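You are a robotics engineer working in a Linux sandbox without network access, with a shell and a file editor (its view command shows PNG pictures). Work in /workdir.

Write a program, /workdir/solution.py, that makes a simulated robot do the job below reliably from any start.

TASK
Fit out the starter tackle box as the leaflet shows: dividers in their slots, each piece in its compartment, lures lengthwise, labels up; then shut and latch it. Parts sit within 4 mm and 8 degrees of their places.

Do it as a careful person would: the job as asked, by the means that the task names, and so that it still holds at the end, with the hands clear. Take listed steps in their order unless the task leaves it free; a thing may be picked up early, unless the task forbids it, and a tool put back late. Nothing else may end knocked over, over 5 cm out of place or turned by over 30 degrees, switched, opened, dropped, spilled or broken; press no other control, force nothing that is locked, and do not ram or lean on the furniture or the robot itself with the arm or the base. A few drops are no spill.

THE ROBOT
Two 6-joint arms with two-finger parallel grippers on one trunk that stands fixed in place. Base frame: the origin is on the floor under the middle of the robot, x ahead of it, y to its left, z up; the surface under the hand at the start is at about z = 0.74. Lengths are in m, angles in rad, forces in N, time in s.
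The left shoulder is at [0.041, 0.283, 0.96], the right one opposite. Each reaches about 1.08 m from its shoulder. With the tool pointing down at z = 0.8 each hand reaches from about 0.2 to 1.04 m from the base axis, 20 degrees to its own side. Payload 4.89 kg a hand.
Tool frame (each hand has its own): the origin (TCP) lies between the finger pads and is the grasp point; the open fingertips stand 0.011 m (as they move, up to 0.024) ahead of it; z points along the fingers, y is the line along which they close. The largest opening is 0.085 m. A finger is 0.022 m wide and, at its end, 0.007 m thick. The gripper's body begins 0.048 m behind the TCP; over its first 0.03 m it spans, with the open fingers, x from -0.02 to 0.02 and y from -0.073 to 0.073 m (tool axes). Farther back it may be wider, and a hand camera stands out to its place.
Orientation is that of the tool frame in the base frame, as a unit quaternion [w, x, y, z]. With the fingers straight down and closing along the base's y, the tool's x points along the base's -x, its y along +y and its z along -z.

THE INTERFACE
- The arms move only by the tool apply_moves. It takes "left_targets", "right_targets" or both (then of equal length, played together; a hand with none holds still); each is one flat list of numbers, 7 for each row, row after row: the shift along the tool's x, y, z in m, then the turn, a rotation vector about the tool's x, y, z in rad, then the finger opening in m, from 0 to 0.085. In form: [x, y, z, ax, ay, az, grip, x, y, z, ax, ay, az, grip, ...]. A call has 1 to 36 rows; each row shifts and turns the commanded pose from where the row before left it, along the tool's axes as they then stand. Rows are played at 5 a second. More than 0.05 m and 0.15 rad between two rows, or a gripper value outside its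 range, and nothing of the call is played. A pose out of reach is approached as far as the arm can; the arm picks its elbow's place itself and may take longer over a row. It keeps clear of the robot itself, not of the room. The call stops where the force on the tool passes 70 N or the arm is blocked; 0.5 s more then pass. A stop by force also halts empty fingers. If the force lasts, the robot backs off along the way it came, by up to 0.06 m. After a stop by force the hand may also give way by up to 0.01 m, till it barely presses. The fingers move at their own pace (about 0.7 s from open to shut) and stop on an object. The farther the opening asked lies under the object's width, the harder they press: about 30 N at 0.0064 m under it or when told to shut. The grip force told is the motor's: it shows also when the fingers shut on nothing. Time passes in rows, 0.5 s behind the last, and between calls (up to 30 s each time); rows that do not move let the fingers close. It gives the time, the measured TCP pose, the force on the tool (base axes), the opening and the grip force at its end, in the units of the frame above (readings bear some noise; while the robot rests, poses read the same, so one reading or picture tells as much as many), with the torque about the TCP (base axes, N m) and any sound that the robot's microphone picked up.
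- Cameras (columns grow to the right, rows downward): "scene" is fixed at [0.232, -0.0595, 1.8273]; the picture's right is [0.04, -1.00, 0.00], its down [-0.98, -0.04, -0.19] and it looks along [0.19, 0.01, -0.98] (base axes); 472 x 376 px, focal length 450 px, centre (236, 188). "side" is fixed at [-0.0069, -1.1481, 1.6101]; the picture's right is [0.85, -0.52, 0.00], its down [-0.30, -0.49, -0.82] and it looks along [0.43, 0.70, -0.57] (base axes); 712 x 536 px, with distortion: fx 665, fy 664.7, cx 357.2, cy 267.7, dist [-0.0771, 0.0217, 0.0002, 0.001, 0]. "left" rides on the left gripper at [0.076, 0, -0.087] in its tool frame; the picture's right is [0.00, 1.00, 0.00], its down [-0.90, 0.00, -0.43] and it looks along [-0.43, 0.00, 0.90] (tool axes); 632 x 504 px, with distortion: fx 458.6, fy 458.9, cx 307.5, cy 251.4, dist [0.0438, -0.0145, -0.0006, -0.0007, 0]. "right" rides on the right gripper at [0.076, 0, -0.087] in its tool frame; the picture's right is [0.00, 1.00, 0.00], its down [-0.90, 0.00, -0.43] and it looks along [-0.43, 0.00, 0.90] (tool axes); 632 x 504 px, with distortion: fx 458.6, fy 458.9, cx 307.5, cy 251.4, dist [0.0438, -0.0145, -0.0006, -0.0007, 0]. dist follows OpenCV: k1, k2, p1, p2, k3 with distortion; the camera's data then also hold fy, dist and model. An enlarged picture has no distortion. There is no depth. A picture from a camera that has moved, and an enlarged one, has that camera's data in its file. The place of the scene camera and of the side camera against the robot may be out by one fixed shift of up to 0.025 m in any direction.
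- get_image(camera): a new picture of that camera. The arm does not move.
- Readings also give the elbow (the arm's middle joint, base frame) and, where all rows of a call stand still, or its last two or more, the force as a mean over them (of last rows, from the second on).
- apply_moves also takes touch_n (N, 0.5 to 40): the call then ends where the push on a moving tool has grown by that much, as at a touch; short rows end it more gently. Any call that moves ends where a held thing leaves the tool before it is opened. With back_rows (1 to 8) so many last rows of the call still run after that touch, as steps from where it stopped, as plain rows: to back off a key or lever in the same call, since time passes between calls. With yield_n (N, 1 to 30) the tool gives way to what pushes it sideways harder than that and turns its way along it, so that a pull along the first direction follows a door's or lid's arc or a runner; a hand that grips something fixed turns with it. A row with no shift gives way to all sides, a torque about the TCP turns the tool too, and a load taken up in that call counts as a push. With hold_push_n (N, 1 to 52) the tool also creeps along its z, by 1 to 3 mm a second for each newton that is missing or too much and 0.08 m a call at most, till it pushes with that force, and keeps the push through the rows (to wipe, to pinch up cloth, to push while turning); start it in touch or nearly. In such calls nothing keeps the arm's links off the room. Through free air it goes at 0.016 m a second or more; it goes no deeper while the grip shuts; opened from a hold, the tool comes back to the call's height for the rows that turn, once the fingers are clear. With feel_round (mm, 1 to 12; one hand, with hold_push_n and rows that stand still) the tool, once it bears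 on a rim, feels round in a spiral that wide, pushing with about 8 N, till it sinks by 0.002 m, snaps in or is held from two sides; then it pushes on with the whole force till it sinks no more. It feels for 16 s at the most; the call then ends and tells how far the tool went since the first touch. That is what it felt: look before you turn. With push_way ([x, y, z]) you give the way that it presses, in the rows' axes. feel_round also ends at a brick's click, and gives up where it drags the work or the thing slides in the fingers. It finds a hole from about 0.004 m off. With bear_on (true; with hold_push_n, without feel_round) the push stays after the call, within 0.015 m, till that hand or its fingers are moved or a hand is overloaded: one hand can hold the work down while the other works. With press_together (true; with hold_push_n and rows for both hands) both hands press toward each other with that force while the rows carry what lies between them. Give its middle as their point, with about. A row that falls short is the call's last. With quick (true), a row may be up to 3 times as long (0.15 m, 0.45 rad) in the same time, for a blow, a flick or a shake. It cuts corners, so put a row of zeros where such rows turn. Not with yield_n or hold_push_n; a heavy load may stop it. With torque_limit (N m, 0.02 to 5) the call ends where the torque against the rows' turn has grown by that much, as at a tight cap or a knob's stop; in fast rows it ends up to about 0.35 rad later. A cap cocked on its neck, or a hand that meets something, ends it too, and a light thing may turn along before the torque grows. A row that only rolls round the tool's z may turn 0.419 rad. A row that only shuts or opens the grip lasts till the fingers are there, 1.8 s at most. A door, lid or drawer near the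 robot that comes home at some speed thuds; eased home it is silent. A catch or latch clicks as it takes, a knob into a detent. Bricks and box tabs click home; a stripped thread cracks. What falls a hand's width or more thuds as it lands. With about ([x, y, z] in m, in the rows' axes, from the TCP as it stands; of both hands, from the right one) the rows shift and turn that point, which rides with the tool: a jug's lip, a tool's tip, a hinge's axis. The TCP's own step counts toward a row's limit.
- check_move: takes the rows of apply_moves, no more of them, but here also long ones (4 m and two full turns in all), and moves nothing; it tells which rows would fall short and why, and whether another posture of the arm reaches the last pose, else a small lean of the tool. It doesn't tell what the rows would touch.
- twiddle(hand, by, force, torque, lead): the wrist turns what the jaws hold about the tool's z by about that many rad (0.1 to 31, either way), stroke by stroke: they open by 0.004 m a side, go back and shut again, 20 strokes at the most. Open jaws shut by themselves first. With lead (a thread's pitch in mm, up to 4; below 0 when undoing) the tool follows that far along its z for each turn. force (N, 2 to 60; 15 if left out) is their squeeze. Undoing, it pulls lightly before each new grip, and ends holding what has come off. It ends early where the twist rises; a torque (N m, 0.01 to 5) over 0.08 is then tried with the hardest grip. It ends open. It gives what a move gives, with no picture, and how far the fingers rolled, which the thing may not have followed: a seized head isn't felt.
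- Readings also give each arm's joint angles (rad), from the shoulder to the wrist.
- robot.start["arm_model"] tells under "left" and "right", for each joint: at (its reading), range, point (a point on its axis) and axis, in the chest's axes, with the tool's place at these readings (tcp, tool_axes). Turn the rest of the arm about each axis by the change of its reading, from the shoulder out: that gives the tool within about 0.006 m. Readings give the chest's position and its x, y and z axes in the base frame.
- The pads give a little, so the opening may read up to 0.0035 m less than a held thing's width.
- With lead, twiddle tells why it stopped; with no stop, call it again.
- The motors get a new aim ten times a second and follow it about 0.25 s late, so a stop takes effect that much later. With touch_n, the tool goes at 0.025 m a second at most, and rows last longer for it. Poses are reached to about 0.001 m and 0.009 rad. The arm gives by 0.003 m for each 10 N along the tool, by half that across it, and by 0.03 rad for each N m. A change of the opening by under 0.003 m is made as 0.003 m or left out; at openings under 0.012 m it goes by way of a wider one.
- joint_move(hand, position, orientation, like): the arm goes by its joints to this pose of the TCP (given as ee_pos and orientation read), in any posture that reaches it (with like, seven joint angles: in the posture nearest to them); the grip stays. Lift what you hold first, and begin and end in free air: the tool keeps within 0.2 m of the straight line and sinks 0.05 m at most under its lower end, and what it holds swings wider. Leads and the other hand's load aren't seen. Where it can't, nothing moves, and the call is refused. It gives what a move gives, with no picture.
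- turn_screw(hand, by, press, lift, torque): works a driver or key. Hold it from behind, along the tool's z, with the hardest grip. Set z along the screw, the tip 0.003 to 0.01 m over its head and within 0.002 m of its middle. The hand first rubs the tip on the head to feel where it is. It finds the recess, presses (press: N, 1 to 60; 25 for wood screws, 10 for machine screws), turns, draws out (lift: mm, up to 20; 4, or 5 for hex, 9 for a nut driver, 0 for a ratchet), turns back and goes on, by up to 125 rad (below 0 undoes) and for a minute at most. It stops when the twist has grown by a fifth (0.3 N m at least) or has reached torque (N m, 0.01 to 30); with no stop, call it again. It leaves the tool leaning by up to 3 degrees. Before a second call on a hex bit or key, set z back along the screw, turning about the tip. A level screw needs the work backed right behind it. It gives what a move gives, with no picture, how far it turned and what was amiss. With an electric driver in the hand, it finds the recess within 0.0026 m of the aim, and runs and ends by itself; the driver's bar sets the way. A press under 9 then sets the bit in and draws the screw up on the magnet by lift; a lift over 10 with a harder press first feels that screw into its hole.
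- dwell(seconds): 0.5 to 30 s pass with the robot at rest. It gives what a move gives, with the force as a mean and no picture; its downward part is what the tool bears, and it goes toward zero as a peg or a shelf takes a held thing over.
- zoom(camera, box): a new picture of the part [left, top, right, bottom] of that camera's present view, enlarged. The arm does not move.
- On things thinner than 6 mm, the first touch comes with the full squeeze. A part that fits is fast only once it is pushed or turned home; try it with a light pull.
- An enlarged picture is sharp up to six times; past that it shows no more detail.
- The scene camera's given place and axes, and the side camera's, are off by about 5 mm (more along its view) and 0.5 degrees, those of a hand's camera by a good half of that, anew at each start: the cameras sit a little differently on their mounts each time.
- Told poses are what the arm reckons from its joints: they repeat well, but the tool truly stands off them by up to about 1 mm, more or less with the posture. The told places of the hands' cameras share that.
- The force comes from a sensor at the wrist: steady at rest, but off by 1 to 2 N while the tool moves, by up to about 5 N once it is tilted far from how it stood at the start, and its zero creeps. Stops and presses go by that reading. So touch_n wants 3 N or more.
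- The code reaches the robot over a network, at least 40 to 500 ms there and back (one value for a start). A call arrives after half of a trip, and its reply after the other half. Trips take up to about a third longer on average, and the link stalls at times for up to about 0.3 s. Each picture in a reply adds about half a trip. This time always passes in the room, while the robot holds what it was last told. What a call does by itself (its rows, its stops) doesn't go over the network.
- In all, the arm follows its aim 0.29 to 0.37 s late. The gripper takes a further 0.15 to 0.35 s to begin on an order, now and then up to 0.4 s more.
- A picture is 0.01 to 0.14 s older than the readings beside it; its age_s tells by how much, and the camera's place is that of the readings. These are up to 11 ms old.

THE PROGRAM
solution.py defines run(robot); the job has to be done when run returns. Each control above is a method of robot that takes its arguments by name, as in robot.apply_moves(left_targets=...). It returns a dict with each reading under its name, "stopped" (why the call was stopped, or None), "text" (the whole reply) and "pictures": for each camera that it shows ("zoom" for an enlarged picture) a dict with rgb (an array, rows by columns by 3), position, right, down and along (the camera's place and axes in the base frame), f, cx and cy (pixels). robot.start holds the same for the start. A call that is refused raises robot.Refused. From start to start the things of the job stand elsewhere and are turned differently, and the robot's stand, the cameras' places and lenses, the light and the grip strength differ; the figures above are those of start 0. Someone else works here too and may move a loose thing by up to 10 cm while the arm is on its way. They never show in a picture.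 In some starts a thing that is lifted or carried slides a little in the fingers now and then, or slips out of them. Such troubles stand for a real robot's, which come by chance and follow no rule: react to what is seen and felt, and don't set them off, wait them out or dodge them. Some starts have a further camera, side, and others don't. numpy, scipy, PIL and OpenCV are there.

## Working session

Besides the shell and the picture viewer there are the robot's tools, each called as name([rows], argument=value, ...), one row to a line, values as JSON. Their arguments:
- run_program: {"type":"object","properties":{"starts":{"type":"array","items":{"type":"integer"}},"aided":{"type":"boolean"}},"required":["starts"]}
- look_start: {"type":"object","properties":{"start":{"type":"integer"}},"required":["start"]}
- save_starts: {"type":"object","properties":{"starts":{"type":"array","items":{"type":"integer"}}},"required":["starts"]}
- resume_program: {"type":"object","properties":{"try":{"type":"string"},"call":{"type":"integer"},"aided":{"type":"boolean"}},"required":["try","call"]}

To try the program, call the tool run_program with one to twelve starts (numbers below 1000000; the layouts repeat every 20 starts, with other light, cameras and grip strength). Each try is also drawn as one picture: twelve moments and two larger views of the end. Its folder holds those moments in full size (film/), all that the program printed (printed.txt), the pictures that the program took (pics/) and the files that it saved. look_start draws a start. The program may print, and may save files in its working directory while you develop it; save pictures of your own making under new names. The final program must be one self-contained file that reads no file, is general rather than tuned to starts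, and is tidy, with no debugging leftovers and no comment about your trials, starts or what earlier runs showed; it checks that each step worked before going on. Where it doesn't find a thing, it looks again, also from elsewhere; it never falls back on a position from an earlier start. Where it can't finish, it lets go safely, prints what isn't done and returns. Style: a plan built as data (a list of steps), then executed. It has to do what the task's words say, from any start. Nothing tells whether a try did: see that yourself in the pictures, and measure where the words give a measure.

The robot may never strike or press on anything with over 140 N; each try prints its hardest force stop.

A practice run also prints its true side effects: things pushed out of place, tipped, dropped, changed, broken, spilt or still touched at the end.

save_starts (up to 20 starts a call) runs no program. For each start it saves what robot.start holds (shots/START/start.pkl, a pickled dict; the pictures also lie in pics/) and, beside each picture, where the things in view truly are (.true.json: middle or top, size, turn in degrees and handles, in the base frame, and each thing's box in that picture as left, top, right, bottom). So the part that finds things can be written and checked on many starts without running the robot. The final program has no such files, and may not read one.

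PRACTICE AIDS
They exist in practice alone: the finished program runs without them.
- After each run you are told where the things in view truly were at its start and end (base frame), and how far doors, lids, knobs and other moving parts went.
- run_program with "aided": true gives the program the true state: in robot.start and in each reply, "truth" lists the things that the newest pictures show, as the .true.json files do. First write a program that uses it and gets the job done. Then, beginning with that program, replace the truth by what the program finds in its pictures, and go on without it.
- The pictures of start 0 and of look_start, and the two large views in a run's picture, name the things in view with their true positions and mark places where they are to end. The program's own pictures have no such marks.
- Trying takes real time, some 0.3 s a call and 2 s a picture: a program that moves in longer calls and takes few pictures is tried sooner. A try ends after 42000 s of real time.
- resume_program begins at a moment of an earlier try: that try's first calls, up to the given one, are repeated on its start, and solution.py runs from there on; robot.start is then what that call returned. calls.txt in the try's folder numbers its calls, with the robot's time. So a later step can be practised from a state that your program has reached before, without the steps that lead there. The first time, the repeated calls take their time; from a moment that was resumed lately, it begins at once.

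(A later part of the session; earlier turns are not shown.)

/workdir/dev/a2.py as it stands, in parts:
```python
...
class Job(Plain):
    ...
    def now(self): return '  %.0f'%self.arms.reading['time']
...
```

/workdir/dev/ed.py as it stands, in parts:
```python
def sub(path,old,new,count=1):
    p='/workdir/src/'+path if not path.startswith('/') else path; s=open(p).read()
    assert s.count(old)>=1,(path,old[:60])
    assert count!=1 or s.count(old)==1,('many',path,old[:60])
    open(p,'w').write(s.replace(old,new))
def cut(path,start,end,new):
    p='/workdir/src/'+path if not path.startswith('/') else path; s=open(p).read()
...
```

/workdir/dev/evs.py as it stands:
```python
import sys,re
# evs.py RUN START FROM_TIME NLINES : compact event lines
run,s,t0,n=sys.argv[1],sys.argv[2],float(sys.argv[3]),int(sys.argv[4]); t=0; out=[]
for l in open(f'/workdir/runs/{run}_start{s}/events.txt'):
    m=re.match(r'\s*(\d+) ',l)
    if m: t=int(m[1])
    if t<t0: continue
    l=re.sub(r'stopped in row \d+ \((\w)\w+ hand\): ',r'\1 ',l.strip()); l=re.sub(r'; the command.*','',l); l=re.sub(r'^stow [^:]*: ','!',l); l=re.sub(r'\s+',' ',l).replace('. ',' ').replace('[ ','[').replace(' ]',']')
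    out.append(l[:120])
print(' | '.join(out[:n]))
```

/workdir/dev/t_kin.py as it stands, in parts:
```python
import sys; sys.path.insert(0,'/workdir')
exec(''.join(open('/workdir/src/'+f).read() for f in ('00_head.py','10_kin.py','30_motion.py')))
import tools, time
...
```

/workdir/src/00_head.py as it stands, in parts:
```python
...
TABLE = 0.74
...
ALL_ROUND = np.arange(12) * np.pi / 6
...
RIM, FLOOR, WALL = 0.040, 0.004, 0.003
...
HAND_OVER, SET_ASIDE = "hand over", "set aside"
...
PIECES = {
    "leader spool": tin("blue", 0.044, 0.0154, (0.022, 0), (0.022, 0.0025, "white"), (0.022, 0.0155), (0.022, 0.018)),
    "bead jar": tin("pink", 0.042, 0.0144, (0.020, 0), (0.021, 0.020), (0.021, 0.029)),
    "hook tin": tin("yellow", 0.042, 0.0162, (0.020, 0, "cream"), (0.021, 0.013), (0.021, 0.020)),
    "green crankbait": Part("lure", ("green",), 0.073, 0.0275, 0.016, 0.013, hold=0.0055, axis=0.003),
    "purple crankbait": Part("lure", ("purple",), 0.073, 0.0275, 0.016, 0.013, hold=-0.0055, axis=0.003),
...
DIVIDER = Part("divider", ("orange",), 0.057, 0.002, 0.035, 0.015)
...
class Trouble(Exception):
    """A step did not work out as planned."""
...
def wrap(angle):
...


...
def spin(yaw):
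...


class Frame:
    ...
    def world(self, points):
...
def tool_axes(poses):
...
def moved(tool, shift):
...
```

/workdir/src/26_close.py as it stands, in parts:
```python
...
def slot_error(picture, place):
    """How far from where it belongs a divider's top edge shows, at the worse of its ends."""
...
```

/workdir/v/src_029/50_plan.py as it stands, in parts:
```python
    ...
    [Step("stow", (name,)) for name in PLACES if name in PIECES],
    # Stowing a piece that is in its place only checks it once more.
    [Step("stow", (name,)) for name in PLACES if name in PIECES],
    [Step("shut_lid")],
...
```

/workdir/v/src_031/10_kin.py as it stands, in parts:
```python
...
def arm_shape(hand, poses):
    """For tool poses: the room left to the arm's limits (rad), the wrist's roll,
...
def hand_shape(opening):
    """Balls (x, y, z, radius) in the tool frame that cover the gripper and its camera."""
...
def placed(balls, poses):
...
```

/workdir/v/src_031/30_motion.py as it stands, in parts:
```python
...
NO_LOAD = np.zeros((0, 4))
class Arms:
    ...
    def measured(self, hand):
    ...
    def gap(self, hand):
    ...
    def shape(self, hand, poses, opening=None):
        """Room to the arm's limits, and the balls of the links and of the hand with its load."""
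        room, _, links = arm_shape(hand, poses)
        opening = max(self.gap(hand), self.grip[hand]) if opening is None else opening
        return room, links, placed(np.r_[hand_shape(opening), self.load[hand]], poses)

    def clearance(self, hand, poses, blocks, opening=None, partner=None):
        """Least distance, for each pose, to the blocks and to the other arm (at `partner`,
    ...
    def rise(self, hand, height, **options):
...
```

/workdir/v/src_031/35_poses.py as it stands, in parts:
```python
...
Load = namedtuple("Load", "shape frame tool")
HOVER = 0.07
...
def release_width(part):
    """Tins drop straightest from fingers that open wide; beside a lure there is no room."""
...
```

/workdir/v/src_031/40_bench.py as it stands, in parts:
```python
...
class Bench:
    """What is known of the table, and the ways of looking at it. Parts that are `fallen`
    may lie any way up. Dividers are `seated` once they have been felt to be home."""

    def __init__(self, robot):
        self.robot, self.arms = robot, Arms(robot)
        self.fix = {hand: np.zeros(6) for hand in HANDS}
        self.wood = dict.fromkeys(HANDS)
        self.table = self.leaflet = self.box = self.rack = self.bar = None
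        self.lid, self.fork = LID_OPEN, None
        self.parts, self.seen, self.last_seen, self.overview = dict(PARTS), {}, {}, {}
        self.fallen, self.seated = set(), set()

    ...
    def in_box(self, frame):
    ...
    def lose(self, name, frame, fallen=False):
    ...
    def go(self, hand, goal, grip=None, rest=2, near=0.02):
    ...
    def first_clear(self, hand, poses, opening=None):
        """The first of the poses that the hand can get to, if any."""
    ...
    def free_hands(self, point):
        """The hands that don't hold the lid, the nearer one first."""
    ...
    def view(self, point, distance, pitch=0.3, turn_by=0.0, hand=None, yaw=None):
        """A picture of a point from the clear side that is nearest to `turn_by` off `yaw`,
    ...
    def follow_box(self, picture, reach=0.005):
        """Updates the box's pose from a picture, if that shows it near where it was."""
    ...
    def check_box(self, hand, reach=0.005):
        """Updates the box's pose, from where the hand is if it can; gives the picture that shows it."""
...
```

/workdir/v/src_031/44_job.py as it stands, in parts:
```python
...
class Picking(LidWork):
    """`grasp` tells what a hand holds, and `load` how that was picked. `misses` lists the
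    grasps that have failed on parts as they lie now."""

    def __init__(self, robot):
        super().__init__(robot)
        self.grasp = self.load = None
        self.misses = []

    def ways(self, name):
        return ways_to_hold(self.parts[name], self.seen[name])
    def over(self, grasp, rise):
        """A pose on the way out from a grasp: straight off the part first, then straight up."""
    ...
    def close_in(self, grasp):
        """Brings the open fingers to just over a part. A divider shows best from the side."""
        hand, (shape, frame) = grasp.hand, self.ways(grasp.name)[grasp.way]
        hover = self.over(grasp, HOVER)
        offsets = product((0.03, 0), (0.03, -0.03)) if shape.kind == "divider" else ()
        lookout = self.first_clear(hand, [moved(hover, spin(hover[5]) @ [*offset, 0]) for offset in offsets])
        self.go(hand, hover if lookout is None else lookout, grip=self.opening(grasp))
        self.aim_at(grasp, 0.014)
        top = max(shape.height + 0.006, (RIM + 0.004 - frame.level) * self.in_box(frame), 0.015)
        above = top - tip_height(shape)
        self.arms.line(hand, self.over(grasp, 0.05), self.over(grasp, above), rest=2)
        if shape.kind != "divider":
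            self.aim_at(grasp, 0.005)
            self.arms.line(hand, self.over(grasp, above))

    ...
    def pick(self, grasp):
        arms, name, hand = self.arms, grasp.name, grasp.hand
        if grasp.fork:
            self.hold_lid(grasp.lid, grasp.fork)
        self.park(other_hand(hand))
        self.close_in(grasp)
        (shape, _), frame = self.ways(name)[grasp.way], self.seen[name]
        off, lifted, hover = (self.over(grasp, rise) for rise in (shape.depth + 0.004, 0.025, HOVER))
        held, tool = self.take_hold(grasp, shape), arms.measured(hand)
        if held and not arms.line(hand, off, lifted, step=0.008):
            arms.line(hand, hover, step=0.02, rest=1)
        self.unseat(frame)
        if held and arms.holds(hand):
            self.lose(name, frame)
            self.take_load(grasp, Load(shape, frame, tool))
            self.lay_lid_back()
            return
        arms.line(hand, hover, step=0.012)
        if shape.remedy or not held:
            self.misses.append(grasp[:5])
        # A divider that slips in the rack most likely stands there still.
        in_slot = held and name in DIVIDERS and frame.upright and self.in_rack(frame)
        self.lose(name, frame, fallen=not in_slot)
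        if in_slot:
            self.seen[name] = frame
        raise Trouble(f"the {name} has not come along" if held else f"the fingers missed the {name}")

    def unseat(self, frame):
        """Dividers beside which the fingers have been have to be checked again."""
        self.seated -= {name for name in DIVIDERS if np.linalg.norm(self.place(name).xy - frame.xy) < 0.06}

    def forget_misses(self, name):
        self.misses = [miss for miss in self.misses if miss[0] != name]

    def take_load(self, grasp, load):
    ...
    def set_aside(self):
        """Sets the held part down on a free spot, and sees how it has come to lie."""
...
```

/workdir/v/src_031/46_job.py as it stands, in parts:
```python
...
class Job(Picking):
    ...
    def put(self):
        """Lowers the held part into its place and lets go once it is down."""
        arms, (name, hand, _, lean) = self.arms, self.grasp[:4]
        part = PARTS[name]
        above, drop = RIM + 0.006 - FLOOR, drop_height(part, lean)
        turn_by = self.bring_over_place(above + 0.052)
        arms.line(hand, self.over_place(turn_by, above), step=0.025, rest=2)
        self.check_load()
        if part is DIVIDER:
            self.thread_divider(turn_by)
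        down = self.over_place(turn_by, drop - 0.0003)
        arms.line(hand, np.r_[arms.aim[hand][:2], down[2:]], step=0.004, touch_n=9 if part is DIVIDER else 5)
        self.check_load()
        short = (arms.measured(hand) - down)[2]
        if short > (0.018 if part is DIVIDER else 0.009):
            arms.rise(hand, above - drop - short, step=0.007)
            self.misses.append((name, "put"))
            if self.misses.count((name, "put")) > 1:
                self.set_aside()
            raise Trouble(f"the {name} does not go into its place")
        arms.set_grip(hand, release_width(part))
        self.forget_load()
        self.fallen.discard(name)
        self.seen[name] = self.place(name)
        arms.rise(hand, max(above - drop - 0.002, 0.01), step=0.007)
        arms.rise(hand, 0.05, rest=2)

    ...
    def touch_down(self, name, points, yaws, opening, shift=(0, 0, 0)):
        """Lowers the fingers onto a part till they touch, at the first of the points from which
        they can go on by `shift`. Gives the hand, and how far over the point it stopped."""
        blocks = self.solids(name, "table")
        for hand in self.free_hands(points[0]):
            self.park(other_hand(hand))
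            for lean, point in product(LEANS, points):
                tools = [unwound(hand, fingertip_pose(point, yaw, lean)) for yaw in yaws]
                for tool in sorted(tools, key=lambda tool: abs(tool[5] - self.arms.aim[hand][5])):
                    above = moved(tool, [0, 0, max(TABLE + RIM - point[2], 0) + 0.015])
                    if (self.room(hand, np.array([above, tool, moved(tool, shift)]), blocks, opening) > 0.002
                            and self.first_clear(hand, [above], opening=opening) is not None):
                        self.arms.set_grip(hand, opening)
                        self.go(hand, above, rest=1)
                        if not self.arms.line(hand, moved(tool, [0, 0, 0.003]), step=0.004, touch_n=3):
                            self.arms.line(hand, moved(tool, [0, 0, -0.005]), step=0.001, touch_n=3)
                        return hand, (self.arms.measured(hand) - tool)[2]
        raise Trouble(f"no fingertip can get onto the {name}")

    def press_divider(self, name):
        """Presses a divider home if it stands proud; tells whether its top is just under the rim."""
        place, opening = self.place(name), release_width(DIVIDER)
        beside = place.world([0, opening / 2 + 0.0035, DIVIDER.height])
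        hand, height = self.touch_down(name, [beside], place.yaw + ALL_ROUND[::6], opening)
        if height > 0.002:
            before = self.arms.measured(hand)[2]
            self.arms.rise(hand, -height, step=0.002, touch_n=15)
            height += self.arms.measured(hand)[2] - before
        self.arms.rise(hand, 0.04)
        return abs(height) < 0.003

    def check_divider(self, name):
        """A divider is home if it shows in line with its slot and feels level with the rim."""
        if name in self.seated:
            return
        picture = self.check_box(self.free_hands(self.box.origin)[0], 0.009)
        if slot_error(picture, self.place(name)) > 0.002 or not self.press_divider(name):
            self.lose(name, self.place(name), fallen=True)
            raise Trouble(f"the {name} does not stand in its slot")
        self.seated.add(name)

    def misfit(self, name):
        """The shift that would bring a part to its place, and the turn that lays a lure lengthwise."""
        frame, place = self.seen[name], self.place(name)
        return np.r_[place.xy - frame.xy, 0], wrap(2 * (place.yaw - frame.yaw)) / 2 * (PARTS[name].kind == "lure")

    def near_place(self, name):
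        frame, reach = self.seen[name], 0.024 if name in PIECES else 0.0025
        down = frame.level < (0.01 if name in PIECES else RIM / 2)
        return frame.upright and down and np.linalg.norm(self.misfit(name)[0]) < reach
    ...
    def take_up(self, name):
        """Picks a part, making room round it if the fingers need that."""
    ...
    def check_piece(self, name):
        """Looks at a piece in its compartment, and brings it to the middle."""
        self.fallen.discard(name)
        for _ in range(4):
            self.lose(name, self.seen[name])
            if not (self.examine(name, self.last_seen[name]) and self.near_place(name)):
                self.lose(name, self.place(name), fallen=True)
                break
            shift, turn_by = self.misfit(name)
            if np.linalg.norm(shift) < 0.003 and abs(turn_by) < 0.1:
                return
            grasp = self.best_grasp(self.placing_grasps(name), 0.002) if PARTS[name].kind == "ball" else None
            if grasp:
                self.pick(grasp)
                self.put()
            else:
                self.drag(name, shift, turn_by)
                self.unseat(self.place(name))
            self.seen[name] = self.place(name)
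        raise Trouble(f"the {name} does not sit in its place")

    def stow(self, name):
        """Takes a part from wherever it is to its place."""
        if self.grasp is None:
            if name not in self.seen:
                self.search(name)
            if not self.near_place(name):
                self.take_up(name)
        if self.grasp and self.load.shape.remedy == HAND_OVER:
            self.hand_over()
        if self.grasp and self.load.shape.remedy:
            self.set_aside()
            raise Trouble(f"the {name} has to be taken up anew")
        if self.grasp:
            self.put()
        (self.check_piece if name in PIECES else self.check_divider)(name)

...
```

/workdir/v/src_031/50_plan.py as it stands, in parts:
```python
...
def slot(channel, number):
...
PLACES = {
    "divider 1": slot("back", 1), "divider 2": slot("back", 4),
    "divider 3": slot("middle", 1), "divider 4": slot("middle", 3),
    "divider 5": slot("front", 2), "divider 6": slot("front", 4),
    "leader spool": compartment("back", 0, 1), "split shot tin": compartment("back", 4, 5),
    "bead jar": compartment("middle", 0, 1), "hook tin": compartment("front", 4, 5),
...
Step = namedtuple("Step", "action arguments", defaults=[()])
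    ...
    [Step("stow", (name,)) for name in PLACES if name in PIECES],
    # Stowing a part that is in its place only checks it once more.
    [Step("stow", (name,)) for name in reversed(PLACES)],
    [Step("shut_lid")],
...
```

```bash
cd /workdir; cat > /tmp/e.py <<'E'
exec(open('/workdir/dev/ed.py').read())
sub('40_bench.py','''    may lie any way up. Dividers are `seated` once they have been felt to be home."""''','''    may lie any way up."""''')
sub('40_bench.py','self.fallen, self.seated = set(), set()','self.fallen = set()')
sub('44_job.py','        self.unseat(frame)\n','')
cut('44_job.py','    def unseat(','    def forget_misses','')
sub('44_job.py','''    """`grasp` tells what a hand holds, and `load` how that was picked. `misses` lists the
    grasps that have failed on parts as they lie now."""''','''    """`grasp` tells what a hand holds, and `load` how that was picked. `misses` lists the
    grasps and checks that have failed on parts as they lie now."""''')
sub('44_job.py','''        hover = self.over(grasp, HOVER)
        offsets = product((0.03, 0), (0.03, -0.03)) if shape.kind == "divider" else ()
        lookout = self.first_clear(hand, [moved(hover, spin(hover[5]) @ [*offset, 0]) for offset in offsets])
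        self.go(hand, hover if lookout is None else lookout, grip=self.opening(grasp))''','''        down, offsets = self.over(grasp, 0), product((-0.03, 0), (0.03, -0.03)) if shape.kind == "divider" else ()
        lookout = self.first_clear(hand, [moved(down, tool_axes(down) @ [*offset, -HOVER]) for offset in offsets])
        self.go(hand, self.over(grasp, HOVER) if lookout is None else lookout, grip=self.opening(grasp))''')
sub('44_job.py','''            self.take_load(grasp, Load(shape, frame, tool))
''','''            # In the box a divider shows too little to be held exactly enough for its slot.
            roughly = shape.kind == "divider" and self.in_box(frame)
            self.take_load(grasp, Load(shape._replace(remedy=SET_ASIDE) if roughly else shape, frame, tool))
''')
sub('30_motion.py','''        """Room to the arm's limits, and the balls of the links and of the hand with its load."""
        room, _, links = arm_shape(hand, poses)
        opening = max(self.gap(hand), self.grip[hand]) if opening is None else opening
        return room, links, placed(np.r_[hand_shape(opening), self.load[hand]], poses)''','''        """Room to the arm's limits, and the balls of the links and of the hand with its load.
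        Opened wider, the hand has none."""
        room, _, links = arm_shape(hand, poses)
        opening = max(self.gap(hand), self.grip[hand]) if opening is None else opening
        load = self.load[hand] if opening < self.gap(hand) + 0.001 else NO_LOAD
        return room, links, placed(np.r_[hand_shape(opening), load], poses)''')
sub('46_job.py','''        if short > (0.018 if part is DIVIDER else 0.009):
            arms.rise(hand, above - drop - short, step=0.007)
            self.misses.append((name, "put"))
            if self.misses.count((name, "put")) > 1:
                self.set_aside()
''','''        # A divider that is well in its slot is pressed home later; pulled, it might lift the box.
        if short > (0.026 if part is DIVIDER else 0.009):
            arms.rise(hand, above - drop - short, step=0.007)
            self.set_aside()
''')
sub('46_job.py','max(TABLE + RIM - point[2], 0) + 0.015])','max(TABLE + RIM - point[2], 0) + 0.04])')
cut('46_job.py','    def press_divider','    def misfit','''    def press_divider(self, name):
        """Presses a divider home if it stands proud; tells whether its top is just under the rim."""
        place, opening = self.place(name), release_width(DIVIDER)
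        beside = place.world([0, opening / 2 + 0.0035, DIVIDER.height])
        hand, height = self.touch_down(name, [beside], place.yaw + ALL_ROUND[::6], opening)
        if 0.002 < height < 0.028:
            before = self.arms.measured(hand)[2]
            self.arms.rise(hand, -height, step=0.002, touch_n=15)
            height += self.arms.measured(hand)[2] - before
        self.arms.rise(hand, 0.04)
        return abs(height) < 0.003

    def shows_in_slot(self, name, yaw):
        picture = self.view(self.place(name).world([0, 0, DIVIDER.height]), 0.24, 0.5, yaw=yaw)
        self.follow_box(picture)
        return slot_error(picture, self.place(name)) < 0.0022

    def check_divider(self, name):
        """A divider is home if it feels level with the rim and, from a side, shows in its slot."""
        self.fallen.discard(name)
        hand = self.free_hands(self.box.origin)[0]
        self.check_box(hand, 0.009)
        sides = sorted(self.box.yaw + ALL_ROUND[::6], key=lambda yaw: abs(wrap(yaw - self.arms.aim[hand][5])))
        if not (self.press_divider(name) and any(self.shows_in_slot(name, yaw) for yaw in sides)):
            self.misses.append((name, "check"))
            self.lose(name, self.place(name), fallen=True)
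            raise Trouble(f"the {name} does not stand in its slot")
        self.seen[name] = self.place(name)

''')
sub('46_job.py','        self.unseat(frame)\n','')
sub('46_job.py','                self.unseat(self.place(name))\n','')
sub('46_job.py','''            if not self.near_place(name):
                self.take_up(name)''','''            if not self.near_place(name) or self.misses.count((name, "check")) > 1:
                self.take_up(name)''')
sub('50_plan.py','''    # Stowing a part that is in its place only checks it once more.
    [Step("stow", (name,)) for name in reversed(PLACES)],''','''    # Stowing a piece that is in its place only checks it once more.
    [Step("stow", (name,)) for name in reversed(PLACES) if name in PIECES],''')
E
python /tmp/e.py; python dev/lint.py; cat src/28_fallen.py; cat dev/d2.py
```

```text
unused []
no attr set()
long [343, 765, 1362, 2028] lines 2513
# ---------------------------------------------------------------- finding a piece that has fallen

RADIAL = np.c_[circle(1, 28), np.zeros(28)]
# How much a piece's colours count beside its edges, and the least rating by which it is
# found; plain colours are the most easily mistaken.
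COLOUR_WEIGHT = 0.4
LEAST_FALLEN = {"pink": 0.33, "blue": 0.52, "green": 0.52, "purple": 0.52, "red": 0.52,
                "yellow": 0.6, "dark": 0.6, "white": 0.72}


def edges_of(picture, part, frame):
    """Points on the edges that a piece shows to a picture, and the directions across them."""
    if not part.rims:
        return silhouette(picture, frame.world(surface(part)))
    radial = np.tile(RADIAL, (len(part.rims), 1))
    radii, heights = np.repeat([rim[:2] for rim in part.rims], len(RADIAL), axis=0).T
    points = radial * radii[:, None] + heights[:, None] * UP
    sight = frame.local(picture.position) - points
    shown = ((sight * radial).sum(1) > 0) | (heights == part.height * (sight[0, 2] > 0))
    across = np.cross(np.cross(UP, radial), sight)[shown] @ frame.axes.T
    return frame.world(points[shown]), across / np.linalg.norm(across, axis=1, keepdims=True)


def skin_of(picture, part, frame):
    """The patches of a piece that a picture sees: colours, points, and each point's share."""
    if not part.rims:
        centre, (outline, _) = centre_of(part, frame), silhouette(picture, frame.world(surface(part)), 20)
        return [(part.colours, np.concatenate([centre + (outline - centre) * k for k in (0.4, 0.75)]),
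                 np.full(40, 1 / 40))]
    patches = [(part.rims[0][2], 0.018 * RADIAL, -UP, 0.01),
               (part.rims[-1][2], 0.018 * RADIAL + part.height * UP, UP, 0.01)]
    patches += [(colour, radius * RADIAL + (low + high) / 2 * UP, RADIAL, high - low)
                for (radius, low, colour), (_, high, _) in zip(part.rims, part.rims[1:])]
    sight = frame.local(picture.position) - part.height / 2 * UP
    areas = np.array([np.maximum(normal @ sight, np.zeros(len(RADIAL))) * size for *_, normal, size in patches])
    return [((colour,), frame.world(points[area > 0]), area[area > 0] / areas.sum())
            for (colour, points, *_), area in zip(patches, areas) if area.any()]


def rate_skin(picture, part, frame, changes):
    """For each change of the pose, from 0 to 1: do the piece's colours show?"""
    rating = 0
    for colours, points, shares in skin_of(picture, part, frame):
        tones, free = picture.tones(displaced(points, centre_of(part, frame), changes))
        rating = rating + (likeness(tones, *colours) * free) @ shares
    return rating


def rate_edges(picture, part, frame, changes, reach):
    """For each change of the pose: do the piece's edges show, and its colours between them?"""
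    centre, (points, across) = centre_of(part, frame), edges_of(picture, part, frame)
    along = np.cross(across, points - picture.position)
    along /= np.linalg.norm(along, axis=1, keepdims=True)
    logs, free = picture.sample(displaced(points + reach * np.array([across, -across, along, -along]), centre, changes))
    steps = np.linalg.norm(logs[:, ::2] - logs[:, 1::2], axis=-1)
    rating = seen_mean((steps[:, 0] - steps[:, 1]) / (steps.sum(1) + 0.3), free.all(1), 0.75)
    return rating + COLOUR_WEIGHT * rate_skin(picture, part, frame, changes)


class Ballot:
    """Lets a picture vote for the centres at which a piece may lie."""

    def __init__(self, picture, part, centres):
        self.picture, self.part = picture, part
        self.pixels = (picture.project(centres) / 2).astype(np.float32)
        slopes = cv2.Sobel(picture.logs, -1, 1, 0) + 1j * cv2.Sobel(picture.logs, -1, 0, 1)
        edges = (slopes ** 2).sum(-1) / ((abs(slopes) ** 2).sum(-1) + 0.5)
        layers = {"straight": edges.real, "slanting": edges.imag}
        for colours in [rim[2:] for rim in part.rims] or [part.colours]:
            layers[colours] = 0.7 * COLOUR_WEIGHT * likeness(tones_of(*picture.tint_of(picture.logs)), *colours)
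        self.layers = {key: cv2.pyrDown(cv2.GaussianBlur(np.float32(layer * picture.free), (0, 0), 1.5))
                       for key, layer in layers.items()}

    def votes(self, frame):
        """How well each centre suits the piece if it is turned as in `frame`."""
        project, votes = self.picture.project, 0
        edges, across = edges_of(self.picture, self.part, frame)
        ways = (project(edges + 1e-4 * across) - project(edges)) @ [1, 1j]
        ways = (ways / abs(ways)) ** 2 / len(ways)
        for key, points, weights in [("straight", edges, ways.real), ("slanting", edges, ways.imag),
                                     *skin_of(self.picture, self.part, frame)]:
            cells = np.round((project(points) - project(centre_of(self.part, frame))) / 2).astype(int)
            reach = abs(cells).max()
            kernel = np.zeros((2 * reach + 1,) * 2)
            np.add.at(kernel, tuple((cells + reach).T[::-1]), weights)
            votes = votes + cv2.filter2D(self.layers[key], -1, kernel, borderType=cv2.BORDER_CONSTANT)
        return cv2.remap(votes, self.pixels, None, cv2.INTER_LINEAR)


def attitude(yaw, tilt):
    """Axes whose x is raised by `tilt` and whose y stays level."""
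    return spin(yaw) @ turn([0, -tilt, 0])


def attitudes(part):
    """A coarse choice of the ways in which a piece may be turned."""
    if part.kind == "lure":
        return [attitude(yaw, tilt) for yaw in np.arange(24) * np.pi / 12 for tilt in (-0.8, -0.4, 0, 0.4, 0.8)]
    return [attitude(yaw, tilt) for tilt in ALL_ROUND[:7 if part.rims else 1]
            for yaw in np.linspace(0, 2 * np.pi, max(1, round(16 * np.sin(tilt))), endpoint=False)]


def underside(part, axes):
    """How far under its centre a part reaches when it is turned so."""
    return -((surface(part) - part.height / 2 * UP) @ axes[2]).min()


def likely_poses(pictures, part, place, solids):
    """The poses round a place for which the pictures vote most, outside the solid things."""
    floor = Frame(*place.xy, 0)
    centres = np.stack([floor.world(grid(0.08, 0.08, 0.002, z)).reshape(-1, 3) for z in np.arange(0.008, 0.06, 0.003)])
    clear = gap_to_blocks(centres[..., None, :], solids) > part.height / 2 - 0.004
    ballots, poses = [Ballot(picture, part, centres) for picture in pictures], []
    for axes in attitudes(part):
        votes = sum(ballot.votes(frame_about(part, floor.world(0.025 * UP), axes)) for ballot in ballots)
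        votes *= clear & (centres[..., 2] > TABLE + underside(part, axes) - 0.004)
        for _ in range(4 if part.kind == "ball" else 1):
            centre = centres.reshape(-1, 3)[votes.argmax()]
            poses.append((votes.max(), frame_about(part, centre, axes)))
            votes[np.linalg.norm(centres - centre, axis=-1) < 0.01] = 0
    return [frame for _, frame in sorted(poses, key=lambda entry: -entry[0])[:6]]


def label_rating(pictures, part, frame):
    """How well a tin's label shows; middling if it is turned away from all the pictures."""
    facing = [picture for picture in pictures if frame.local(picture.position)[2] > 0.04]
    return fit_part(facing, part, frame, LOOSE / 3, rate_label)[1] if facing else 0.35


def hooks_rating(picture, part, frame, side):
    """How well the shank of the tail hook shows, as a thin line, on one side of a lure."""
    along = np.linspace(-0.032, -0.019, 14) - (part.length - 0.073) / 5
    lines = np.broadcast_arrays(along, side * np.arange(0.0085, 0.0166, 0.0004)[:, None], part.height / 2)
    logs, free = picture.sample(frame.world(np.stack(lines, -1)))
    logs = logs.mean(1)
    return free.all() * np.sqrt(max(((logs[3:-3] - logs[:-6]) * (logs[3:-3] - logs[6:])).sum(1).max(), 0))


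def squared_up(part, frame, ground):
    """The same pose without the turns that make no difference, and lying flat or on edge
    if it nearly does. `ground` tells the level of what is under a place."""
    x, _, z = frame.axes.T
    centre = centre_of(part, frame)
    yaw, tilt = (np.arctan2(-z[1], -z[0]), np.arccos(z[2])) if part.rims else (frame.yaw, np.arcsin(x[2]))
    square = attitude(yaw, np.round(tilt / (np.pi / 2)) * np.pi / 2)
    lowest = TABLE + ground(Frame(*centre[:2], 0)) + underside(part, square)
    if abs(wrap(4 * tilt)) < 1 and centre[2] < lowest + 0.004:
        return frame_about(part, np.r_[centre[:2], lowest], square)
    return frame_about(part, centre, attitude(yaw, tilt))


def is_plausible(pictures, part, frame, solids):
    """A piece shows some of its colours, and is not inside something else."""
    colours = np.mean([rate_skin(picture, part, frame, np.zeros((1, 6))) for picture in pictures])
    return colours > 0.2 and gap_to_blocks(centre_of(part, frame)[None], solids) > part.height / 2 - 0.005


def fit_fallen(pictures, part, place, solids, ground):
    """A piece near a place, however it lies: the piece with its hooks on the side on which
    they show, and its pose or else None."""
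    def fit(start):
        return fit_part(pictures, body, start, [0.005] * 3 + [0.3 * (part.kind != "ball")] * 3, rate_edges)

    body = shaded(part)._replace(axis=0.0)
    fits = [found for found in map(fit, likely_poses(pictures, body, place, solids))
            if is_plausible(pictures, body, found[0], solids)]
    frame, rating = max(fits, key=lambda found: found[1], default=(None, 0))
    if rating < LEAST_FALLEN[part.colours[0]]:
        return part, None
    if part.rims:
        fits = (frame, rating), fit(changed(body, frame, np.r_[0, 0, 0, np.pi * frame.axes[:, 0]]))
        frame, _ = max(fits, key=lambda found: found[1] + 0.5 * label_rating(pictures, body, found[0]))
    frame = squared_up(body, frame, ground)
    if part.kind == "lure":
        side = max((-1, 1), key=lambda side: sum(hooks_rating(picture, body, frame, side) for picture in pictures))
        part = part._replace(axis=-side * abs(part.axis))
    return part, frame_of(frame.world([0, -part.axis, 0]), frame.axes)


_put=Job.put; DROPPED=set()
def _dropping(self):
    name,h=self.grasp[:2]; a=self.arms
    if name in DROPPED or name not in PIECES: return _put(self)
    DROPPED.add(name); rng=np.random.default_rng(int(abs(self.leaflet.xy[0])*1e7)+len(DROPPED)); mode=rng.choice(2,p=[.55,.45])
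    self.park(other_hand(h)); rooms=self.release_rooms(self.grasp)
    if not rooms: DROPPED.discard(name); return _put(self)
    tb=max(rooms,key=lambda k:rooms[k]-.001*abs(self.over_place(k,.09)[5]-a.aim[h][5]))
    goal=self.over_place(tb,.094); way=a.route(h,goal,self.blocks())
    if way is None: return _put(self)
    path=between(way); gap=a.gap(h)
    if mode==0:
        k=max(1,int(len(path)*rng.uniform(.45,1))); path=path[:k+1]; a.play({h:path},{h:[a.grip[h]]*max(len(path)-2,0)+[gap+.003]*min(2,len(path))},rest=2)
    else:
        a.play({h:path}); low=a.aim[h].copy(); low[2]-=rng.uniform(0,.03); low[:2]+=rng.uniform(-.006,.006,2); low[3:5]+=rng.uniform(-.3,.3,2)*(1+(PARTS[name].kind=='tin'))
        if a.clearance(h,low,self.blocks('box'))[0]>0: a.line(h,low,rest=1)
        a.set_grip(h,gap+.003)
    a.set_grip(h,gap+.01); a.rise(h,.02); load=a.load[h]; a.load[h]=NO_LOAD; at=a.aim[h].copy()
    self.picture(h); t=self.truth.get(name)
    if t is None: print('  DROP',name,'not in truth')
    else:
        c=np.array(t['centre']); print(self.now(),'DROP',name,'mode',mode,'box',self.box.local(c)*1e3,'place',np.array(PLACES[name][:2])*1e3,'tilt',t['tilt'],'yaw %.0f'%np.degrees(wrap(np.radians(t['yaw'])-self.box.yaw)),'moved %.0f'%(np.linalg.norm(c[:2]-at[:2])*1e3))
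    below=Frame(*at[:2],at[5]); self.lose(name,below.shifted(0,0,0,self.ground(below)),True); self.forget_load(); raise Trouble(f'dropped {name}')
Job.put=_dropping
PLAN[6:]=[]; ROUNDS=1
```

```bash
cd /workdir; cp -r src v/src_032; cat src/*.py dev/a2.py > solution.py; OMP_NUM_THREADS=1 timeout 500 python dev/t_smoke.py 0 2>&1 | tail -4 | cut -c1-200; cat dev/ev.py; cat dev/t_jolt.py; python dev/t_jolt.py 031 2>&1 | tail -12 | cut -c1-200
```

```text
214 leader 90 [-87.  71.  26.] ['left wheel way 1 lean 0 lid 136 room 5.6', 'meeting'] 2s
214 bead j 90 [-84.  -2.  25.] ['right wheel way 1 lean 0 lid 136 room 4.9', 'meeting'] 2s
214 popper 26 [ 15. -63.  24.] ['drag [-28.  -1.] -30', ' to be drawn clear'] 10s
214 purple 180 [-68. -53.  12.] ['in place'] 0s
import sys,glob,re,collections
for f in sorted(glob.glob(f'/workdir/runs/{sys.argv[1]}_start*/events.txt')):
    s=f.split('start')[1].split('/')[0]
    if len(sys.argv)>2 and s not in sys.argv[2:]: continue
    C=collections.Counter(); last=''
    for l in open(f):
        l=l.rstrip()
        if ' > ' in l: last=l.split()[0]; continue
        if l.startswith('  '):
            m=re.search(r'(MISS \w+ \w+|ALLERR \w+ \w*|LOCERR \w+ \w*|BOX False.*|heard: (?!click).*|STOP (?!.*(sank|held from)).{0,70}|Error.*)',l)
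            if m: C[m[1][:80]]+=1
        elif l: C[l[:130]]+=1
    print('==',s,'t',last,'; '.join(k+(f' x{n}' if n>1 else '') for k,n in C.items()))
exec(open('/workdir/dev/common.py').read())
for run in sys.argv[1:]:
  for s in starts(run):
    L=load(run,s); A=[e for e in L if e['part']=='shut_lid']; B=[e for e in L if e['part']=='latch']
    if not(A and len(B)>1): continue
    def rel(e):
        T=named(e['truth']); b=tframe(T['box']); return {n:np.r_[b.local(T[n]['centre'])[:2]*1e3,np.degrees(wrap(np.radians(T[n]['yaw'])-b.yaw)),T[n]['tilt']] for n in PIECES if n in T},b
    (a,ba),(b,bb),(c,bc)=rel(A[0]),rel(B[0]),rel(B[-1]); out=''
    for tag,p,q,b0,b1 in(('lid',a,b,ba,bb),('latch',b,c,bb,bc)):
        out+=' | %s box %s'%(tag,np.round(b0.local(b1.origin)[:2]*1e3))
        for n in PIECES:
            if n in p and n in q:
                d=q[n]-p[n]
                if np.hypot(*d[:2])>1.9 or (PIECES[n].kind=='lure' and abs(d[2])>2.5): out+=' %s%s'%(n[:6],np.round(d[:3 if PIECES[n].kind=='lure' else 2]))
    worst=max(c,key=lambda n:np.hypot(*(c[n][:2]-np.array(PLACES[n][:2])*1e3)))
    print(s,out,'| worst',worst[:6],'%.1f'%np.hypot(*(c[worst][:2]-np.array(PLACES[worst][:2])*1e3)))
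232  | lid box [0. 0.] | latch box [ 0. -1.] | worst popper 3.2
234  | lid box [0. 0.] | latch box [ 0. -1.] | worst sinker 12.3
235  | lid box [0. 0.] | latch box [ 1. -0.] | worst sinker 3.2
237  | lid box [-1.  1.] | latch box [-1. -9.] leader[-2. -1.] bead j[-1. -2.] purple[ 0. -2.  1.] | worst sinker 2.5
```

```bash
cd /workdir; grep "RESULT sinker" runs/031_start234/events.txt; python dev/evs.py 031 234 940 14
```

```text
  RESULT sinker [ 0.2 -1.5] yaw 52 tilt 0 boxerr [0.4 0.1]
  RESULT sinker [ 0.2 -1.5] yaw 52 tilt 0 boxerr [ 0.8 -0.1]
948 > stow hook tin | RESULT hook tin [1.3 -1.9] yaw 41 tilt 0 boxerr [1 -0.1] | 951 > stow bead jar | RESULT bead jar [1 -1.] yaw 38 tilt 0 boxerr [0.8 -0.1] | 954 > stow split shot tin | RESULT split shot tin [0.8 -1.4] yaw 146 tilt 0 boxerr [0.8 -0.7] | 957 > stow leader spool | RESULT leader spool [0.3 -0.8] yaw -19 tilt 0 boxerr [1 -0.7] | 960 > stow divider 6 | 960 > stow divider 5 | 960 > stow divider 4 | slot error 3.8 | !the divider 4 does not stand in its slot | 985 ALLERR divider 4 [-0.3 -1.8 6] tilt 5 true 0 box [17.9 -1.6 27] divider
```

run_program(starts=[230,231,233,236,238,239], aided=true)

```text
start 230: the program ran to its end; ended at 908 s after 486 calls; force stops 0; side effects: none; picture: runs/032_start230/film.png
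truly, at the start (base frame, m): starter tackle box middle [0.54, 0.023, 0.76], turned -167.0 degrees; divider middle [0.63, 0.355, 0.762], turned -90.0 degrees; divider middle [0.63, 0.321, 0.762], turned -90.0 degrees; divider middle [0.63, 0.287, 0.762], turned -90.0 degrees; divider middle [0.63, 0.253, 0.762], turned -90.0 degrees; divider middle [0.63, 0.219, 0.762], turned -90.0 degrees; divider middle [0.63, 0.185, 0.762], turned -90.0 degrees; leader spool middle [0.795, 0.145, 0.749], turned -46.0 degrees; popper middle [0.55, -0.15, 0.749], turned 166.0 degrees; split shot tin middle [0.473, 0.236, 0.75], turned 141.0 degrees; bead jar middle [0.731, 0.425, 0.754], turned 80.0 degrees; bobber middle [0.507, -0.385, 0.756], turned 35.0 degrees; crankbait middle [0.57, -0.319, 0.748], turned -26.0 degrees; crankbait middle [0.731, -0.332, 0.748], turned -15.0 degrees; cannonball sinker middle [0.689, -0.127, 0.753], turned -4.0 degrees; hook tin middle [0.721, 0.343, 0.75], turned 103.0 degrees
truly, at the end (base frame, m): starter tackle box middle [0.545, 0.026, 0.76], turned -168.0 degrees; divider middle [0.612, -0.022, 0.761], turned -167.0 degrees; divider middle [0.504, -0.046, 0.761], turned -168.0 degrees; divider middle [0.599, 0.037, 0.761], turned -167.0 degrees; divider middle [0.527, 0.022, 0.761], turned -168.0 degrees; divider middle [0.549, 0.089, 0.761], turned -167.0 degrees; divider middle [0.477, 0.074, 0.761], turned -167.0 degrees; leader spool middle [0.639, -0.016, 0.753], turned -125.0 degrees; popper middle [0.558, -0.035, 0.753], turned -168.0 degrees; split shot tin middle [0.475, -0.052, 0.754], turned 70.0 degrees; bead jar middle [0.624, 0.042, 0.758], turned 90.0 degrees; bobber middle [0.563, 0.031, 0.76], turned -42.0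 degrees; crankbait middle [0.482, 0.011, 0.752], turned -168.0 degrees; crankbait middle [0.596, 0.099, 0.752], turned -168.0 degrees; cannonball sinker middle [0.514, 0.083, 0.757], turned -79.0 degrees; hook tin middle [0.449, 0.067, 0.754], turned 112.0 degrees

start 231: the program ran to its end; ended at 900 s after 501 calls; force stops 0; side effects: none; picture: runs/032_start231/film.png
truly, at the start (base frame, m): starter tackle box middle [0.67, -0.047, 0.76], turned -108.0 degrees; divider middle [0.732, 0.353, 0.762], turned -99.0 degrees; divider middle [0.726, 0.319, 0.762], turned -99.0 degrees; divider middle [0.721, 0.286, 0.762], turned -99.0 degrees; divider middle [0.715, 0.252, 0.762], turned -99.0 degrees; divider middle [0.71, 0.219, 0.762], turned -99.0 degrees; divider middle [0.704, 0.185, 0.762], turned -99.0 degrees; leader spool middle [0.95, 0.263, 0.749], turned 123.0 degrees; popper middle [0.543, -0.254, 0.749], turned -86.0 degrees; split shot tin middle [0.61, 0.319, 0.75], turned -12.0 degrees; bead jar middle [0.483, 0.129, 0.754], turned 79.0 degrees; bobber middle [0.66, -0.385, 0.756], turned 149.0 degrees; crankbait middle [0.555, -0.403, 0.748], turned -92.0 degrees; crankbait middle [0.858, -0.283, 0.748], turned 105.0 degrees; cannonball sinker middle [0.682, -0.258, 0.753], turned 165.0 degrees; hook tin middle [0.564, 0.408, 0.75], turned -51.0 degrees
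truly, at the end (base frame, m): starter tackle box middle [0.667, -0.045, 0.76], turned -108.0 degrees; divider middle [0.742, -0.011, 0.761], turned -108.0 degrees; divider middle [0.708, -0.116, 0.761], turned -108.0 degrees; divider middle [0.684, 0.007, 0.761], turned -108.0 degrees; divider middle [0.661, -0.062, 0.761], turned -108.0 degrees; divider middle [0.614, -0.009, 0.761], turned -108.0 degrees; divider middle [0.592, -0.079, 0.761], turned -108.0 degrees; leader spool middle [0.75, 0.015, 0.753], turned 106.0 degrees; popper middle [0.726, -0.063, 0.753], turned -110.0 degrees; split shot tin middle [0.7, -0.141, 0.754], turned -29.0 degrees; bead jar middle [0.691, 0.034, 0.758], turned 92.0 degrees; bobber middle [0.673, -0.026, 0.76], turned 131.0 degrees; crankbait middle [0.649, -0.105, 0.752], turned -108.0 degrees; crankbait middle [0.63, 0.036, 0.752], turned -108.0 degrees; cannonball sinker middle [0.603, -0.042, 0.757], turned 147.0 degrees; hook tin middle [0.583, -0.104, 0.754], turned -74.0 degrees

start 233: the program ran to its end; ended at 719 s after 436 calls; force stops 0; side effects: none; picture: runs/032_start233/film.png
truly, at the start (base frame, m): starter tackle box middle [0.711, -0.04, 0.76], turned -49.0 degrees; divider middle [0.677, 0.311, 0.762], turned -109.0 degrees; divider middle [0.665, 0.278, 0.762], turned -109.0 degrees; divider middle [0.654, 0.246, 0.762], turned -109.0 degrees; divider middle [0.643, 0.214, 0.762], turned -109.0 degrees; divider middle [0.632, 0.182, 0.762], turned -109.0 degrees; divider middle [0.621, 0.15, 0.762], turned -109.0 degrees; leader spool middle [0.408, 0.057, 0.749], turned 34.0 degrees; popper middle [0.566, -0.457, 0.749], turned 168.0 degrees; split shot tin middle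 [0.526, 0.405, 0.75], turned -119.0 degrees; bead jar middle [0.696, 0.427, 0.754], turned -69.0 degrees; bobber middle [0.53, -0.235, 0.756], turned 18.0 degrees; crankbait middle [0.715, -0.447, 0.748], turned 166.0 degrees; crankbait middle [0.542, -0.373, 0.748], turned -131.0 degrees; cannonball sinker middle [0.758, -0.219, 0.753], turned -101.0 degrees; hook tin middle [0.505, 0.312, 0.75], turned -2.0 degrees
truly, at the end (base frame, m): starter tackle box middle [0.711, -0.042, 0.76], turned -48.0 degrees; divider middle [0.72, 0.04, 0.761], turned -48.0 degrees; divider middle [0.793, -0.042, 0.761], turned -48.0 degrees; divider middle [0.675, -0.001, 0.761], turned -48.0 degrees; divider middle [0.723, -0.055, 0.761], turned -48.0 degrees; divider middle [0.653, -0.069, 0.761], turned -48.0 degrees; divider middle [0.702, -0.123, 0.761], turned -48.0 degrees; leader spool middle [0.7, 0.061, 0.753], turned 76.0 degrees; popper middle [0.759, -0.001, 0.753], turned -49.0 degrees; split shot tin middle [0.811, -0.062, 0.754], turned -113.0 degrees; bead jar middle [0.657, 0.022, 0.758], turned -57.0 degrees; bobber middle [0.698, -0.028, 0.76], turned 59.0 degrees; crankbait middle [0.755, -0.091, 0.752], turned -48.0 degrees; crankbait middle [0.621, -0.034, 0.752], turned -48.0 degrees; cannonball sinker middle [0.677, -0.096, 0.757], turned -60.0 degrees; hook tin middle [0.72, -0.143, 0.754], turned 8.0 degrees

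start 236: the program ran to its end; ended at 645 s after 412 calls; force stops 0; side effects: none; picture: runs/032_start236/film.png
truly, at the start (base frame, m): starter tackle box middle [0.557, -0.078, 0.76], turned 35.0 degrees; divider middle [0.581, 0.28, 0.762], turned -88.0 degrees; divider middle [0.582, 0.246, 0.762], turned -88.0 degrees; divider middle [0.583, 0.212, 0.762], turned -88.0 degrees; divider middle [0.584, 0.178, 0.762], turned -88.0 degrees; divider middle [0.585, 0.144, 0.762], turned -88.0 degrees; divider middle [0.586, 0.11, 0.762], turned -88.0 degrees; leader spool middle [0.411, 0.185, 0.749], turned -48.0 degrees; popper middle [0.663, -0.389, 0.749], turned 103.0 degrees; split shot tin middle [0.424, 0.277, 0.75], turned 1.0 degrees; bead jar middle [0.348, 0.351, 0.754], turned 150.0 degrees; bobber middle [0.439, -0.287, 0.756], turned 16.0 degrees; crankbait middle [0.355, -0.224, 0.748], turned -133.0 degrees; crankbait middle [0.479, -0.385, 0.748], turned -65.0 degrees; cannonball sinker middle [0.33, -0.155, 0.753], turned -155.0 degrees; hook tin middle [0.73, 0.235, 0.75], turned 39.0 degrees
truly, at the end (base frame, m): starter tackle box middle [0.453, -0.126, 0.76], turned 36.0 degrees; divider middle [0.373, -0.109, 0.761], turned -145.0 degrees; divider middle [0.463, -0.045, 0.761], turned -144.0 degrees; divider middle [0.409, -0.158, 0.761], turned -144.0 degrees; divider middle [0.469, -0.116, 0.761], turned -144.0 degrees; divider middle [0.475, -0.186, 0.761], turned -144.0 degrees; divider middle [0.697, 0.062, 0.758], turned 90.0 degrees; leader spool middle [0.411, 0.185, 0.749], turned -48.0 degrees; popper middle [0.663, -0.389, 0.749], turned 103.0 degrees; split shot tin middle [0.424, 0.277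, 0.75], turned 1.0 degrees; bead jar middle [0.348, 0.351, 0.754], turned 150.0 degrees; bobber middle [0.439, -0.287, 0.756], turned 16.0 degrees; crankbait middle [0.346, -0.231, 0.748], turned -127.0 degrees; crankbait middle [0.479, -0.385, 0.748], turned -65.0 degrees; cannonball sinker middle [0.305, -0.175, 0.753], turned 73.0 degrees; hook tin middle [0.73, 0.235, 0.75], turned 39.0 degrees

start 238: the program ran to its end; ended at 1662 s after 768 calls; force stops 0; side effects: none; picture: runs/032_start238/film.png
truly, at the start (base frame, m): starter tackle box middle [0.554, -0.144, 0.76], turned -114.0 degrees; divider middle [0.554, 0.25, 0.762], turned -70.0 degrees; divider middle [0.565, 0.218, 0.762], turned -70.0 degrees; divider middle [0.576, 0.186, 0.762], turned -70.0 degrees; divider middle [0.588, 0.154, 0.762], turned -70.0 degrees; divider middle [0.599, 0.121, 0.762], turned -70.0 degrees; divider middle [0.61, 0.089, 0.762], turned -70.0 degrees; leader spool middle [0.41, 0.11, 0.749], turned -96.0 degrees; popper middle [0.562, -0.379, 0.749], turned 133.0 degrees; split shot tin middle [0.754, 0.023, 0.75], turned 97.0 degrees; bead jar middle [0.739, 0.198, 0.754], turned -71.0 degrees; bobber middle [0.516, -0.457, 0.756], turned -66.0 degrees; crankbait middle [0.561, -0.574, 0.748], turned -29.0 degrees; crankbait middle [0.44, -0.363, 0.748], turned -178.0 degrees; cannonball sinker middle [0.423, -0.496, 0.753], turned 124.0 degrees; hook tin middle [0.455, 0.251, 0.75], turned -18.0 degrees
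truly, at the end (base frame, m): starter tackle box middle [0.562, -0.145, 0.76], turned -112.0 degrees; divider middle [0.639, -0.117, 0.761], turned -112.0 degrees; divider middle [0.597, -0.22, 0.761], turned -112.0 degrees; divider middle [0.583, -0.094, 0.761], turned -112.0 degrees; divider middle [0.555, -0.162, 0.761], turned -112.0 degrees; divider middle [0.512, -0.105, 0.761], turned 68.0 degrees; divider middle [0.485, -0.173, 0.761], turned -112.0 degrees; leader spool middle [0.649, -0.092, 0.753], turned -123.0 degrees; popper middle [0.618, -0.169, 0.753], turned -112.0 degrees; split shot tin middle [0.587, -0.245, 0.754], turned 80.0 degrees; bead jar middle [0.593, -0.068, 0.758], turned -65.0 degrees; bobber middle [0.569, -0.13, 0.759], turned -95.0 degrees; crankbait middle [0.536, -0.205, 0.752], turned -110.0 degrees; crankbait middle [0.528, -0.064, 0.752], turned -113.0 degrees; cannonball sinker middle [0.498, -0.139, 0.757], turned 101.0 degrees; hook tin middle [0.474, -0.198, 0.754], turned -9.0 degrees
solution.py:2577: RuntimeWarning: invalid value encountered in arccos
  print(self.now(),'ALLERR' if np.linalg.norm(e)>4 else 'all',name,e,'tilt %.0f true %.0f'%(np.degrees(np.arccos(f.axes[2,2])),t['tilt']),'box',self.box.local(c)*1e3,self.ways(name)[0][0].kind)

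start 239: the program ran to its end; ended at 1276 s after 591 calls; force stops 0; side effects: none; picture: runs/032_start239/film.png
truly, at the start (base frame, m): starter tackle box middle [0.677, -0.099, 0.76], turned -21.0 degrees; divider middle [0.658, 0.24, 0.762], turned -86.0 degrees; divider middle [0.66, 0.206, 0.762], turned -86.0 degrees; divider middle [0.663, 0.172, 0.762], turned -86.0 degrees; divider middle [0.665, 0.139, 0.762], turned -86.0 degrees; divider middle [0.668, 0.105, 0.762], turned -86.0 degrees; divider middle [0.671, 0.071, 0.762], turned -86.0 degrees; leader spool middle [0.469, -0.036, 0.749], turned -151.0 degrees; popper middle [0.431, -0.199, 0.749], turned 76.0 degrees; split shot tin middle [0.458, 0.154, 0.75], turned -27.0 degrees; bead jar middle [0.516, 0.292, 0.754], turned -58.0 degrees; bobber middle [0.677, -0.483, 0.756], turned -50.0 degrees; crankbait middle [0.462, -0.1, 0.748], turned -8.0 degrees; crankbait middle [0.544, -0.418, 0.748], turned 167.0 degrees; cannonball sinker middle [0.619, -0.366, 0.753], turned 8.0 degrees; hook tin middle [0.812, 0.271, 0.75], turned 164.0 degrees
truly, at the end (base frame, m): starter tackle box middle [0.674, -0.116, 0.76], turned -19.0 degrees; divider middle [0.642, -0.041, 0.761], turned -19.0 degrees; divider middle [0.746, -0.077, 0.761], turned -19.0 degrees; divider middle [0.622, -0.099, 0.761], turned -19.0 degrees; divider middle [0.691, -0.123, 0.761], turned -19.0 degrees; divider middle [0.637, -0.169, 0.761], turned -19.0 degrees; divider middle [0.706, -0.192, 0.761], turned -19.0 degrees; leader spool middle [0.616, -0.033, 0.753], turned -121.0 degrees; popper middle [0.694, -0.059, 0.753], turned -19.0 degrees; split shot tin middle [0.771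, -0.084, 0.754], turned 41.0 degrees; bead jar middle [0.596, -0.089, 0.758], turned -44.0 degrees; bobber middle [0.656, -0.11, 0.76], turned -9.0 degrees; crankbait middle [0.734, -0.137, 0.752], turned -19.0 degrees; crankbait middle [0.596, -0.154, 0.752], turned -20.0 degrees; cannonball sinker middle [0.671, -0.182, 0.757], turned 77.0 degrees; hook tin middle [0.732, -0.201, 0.754], turned -78.0 degrees
```

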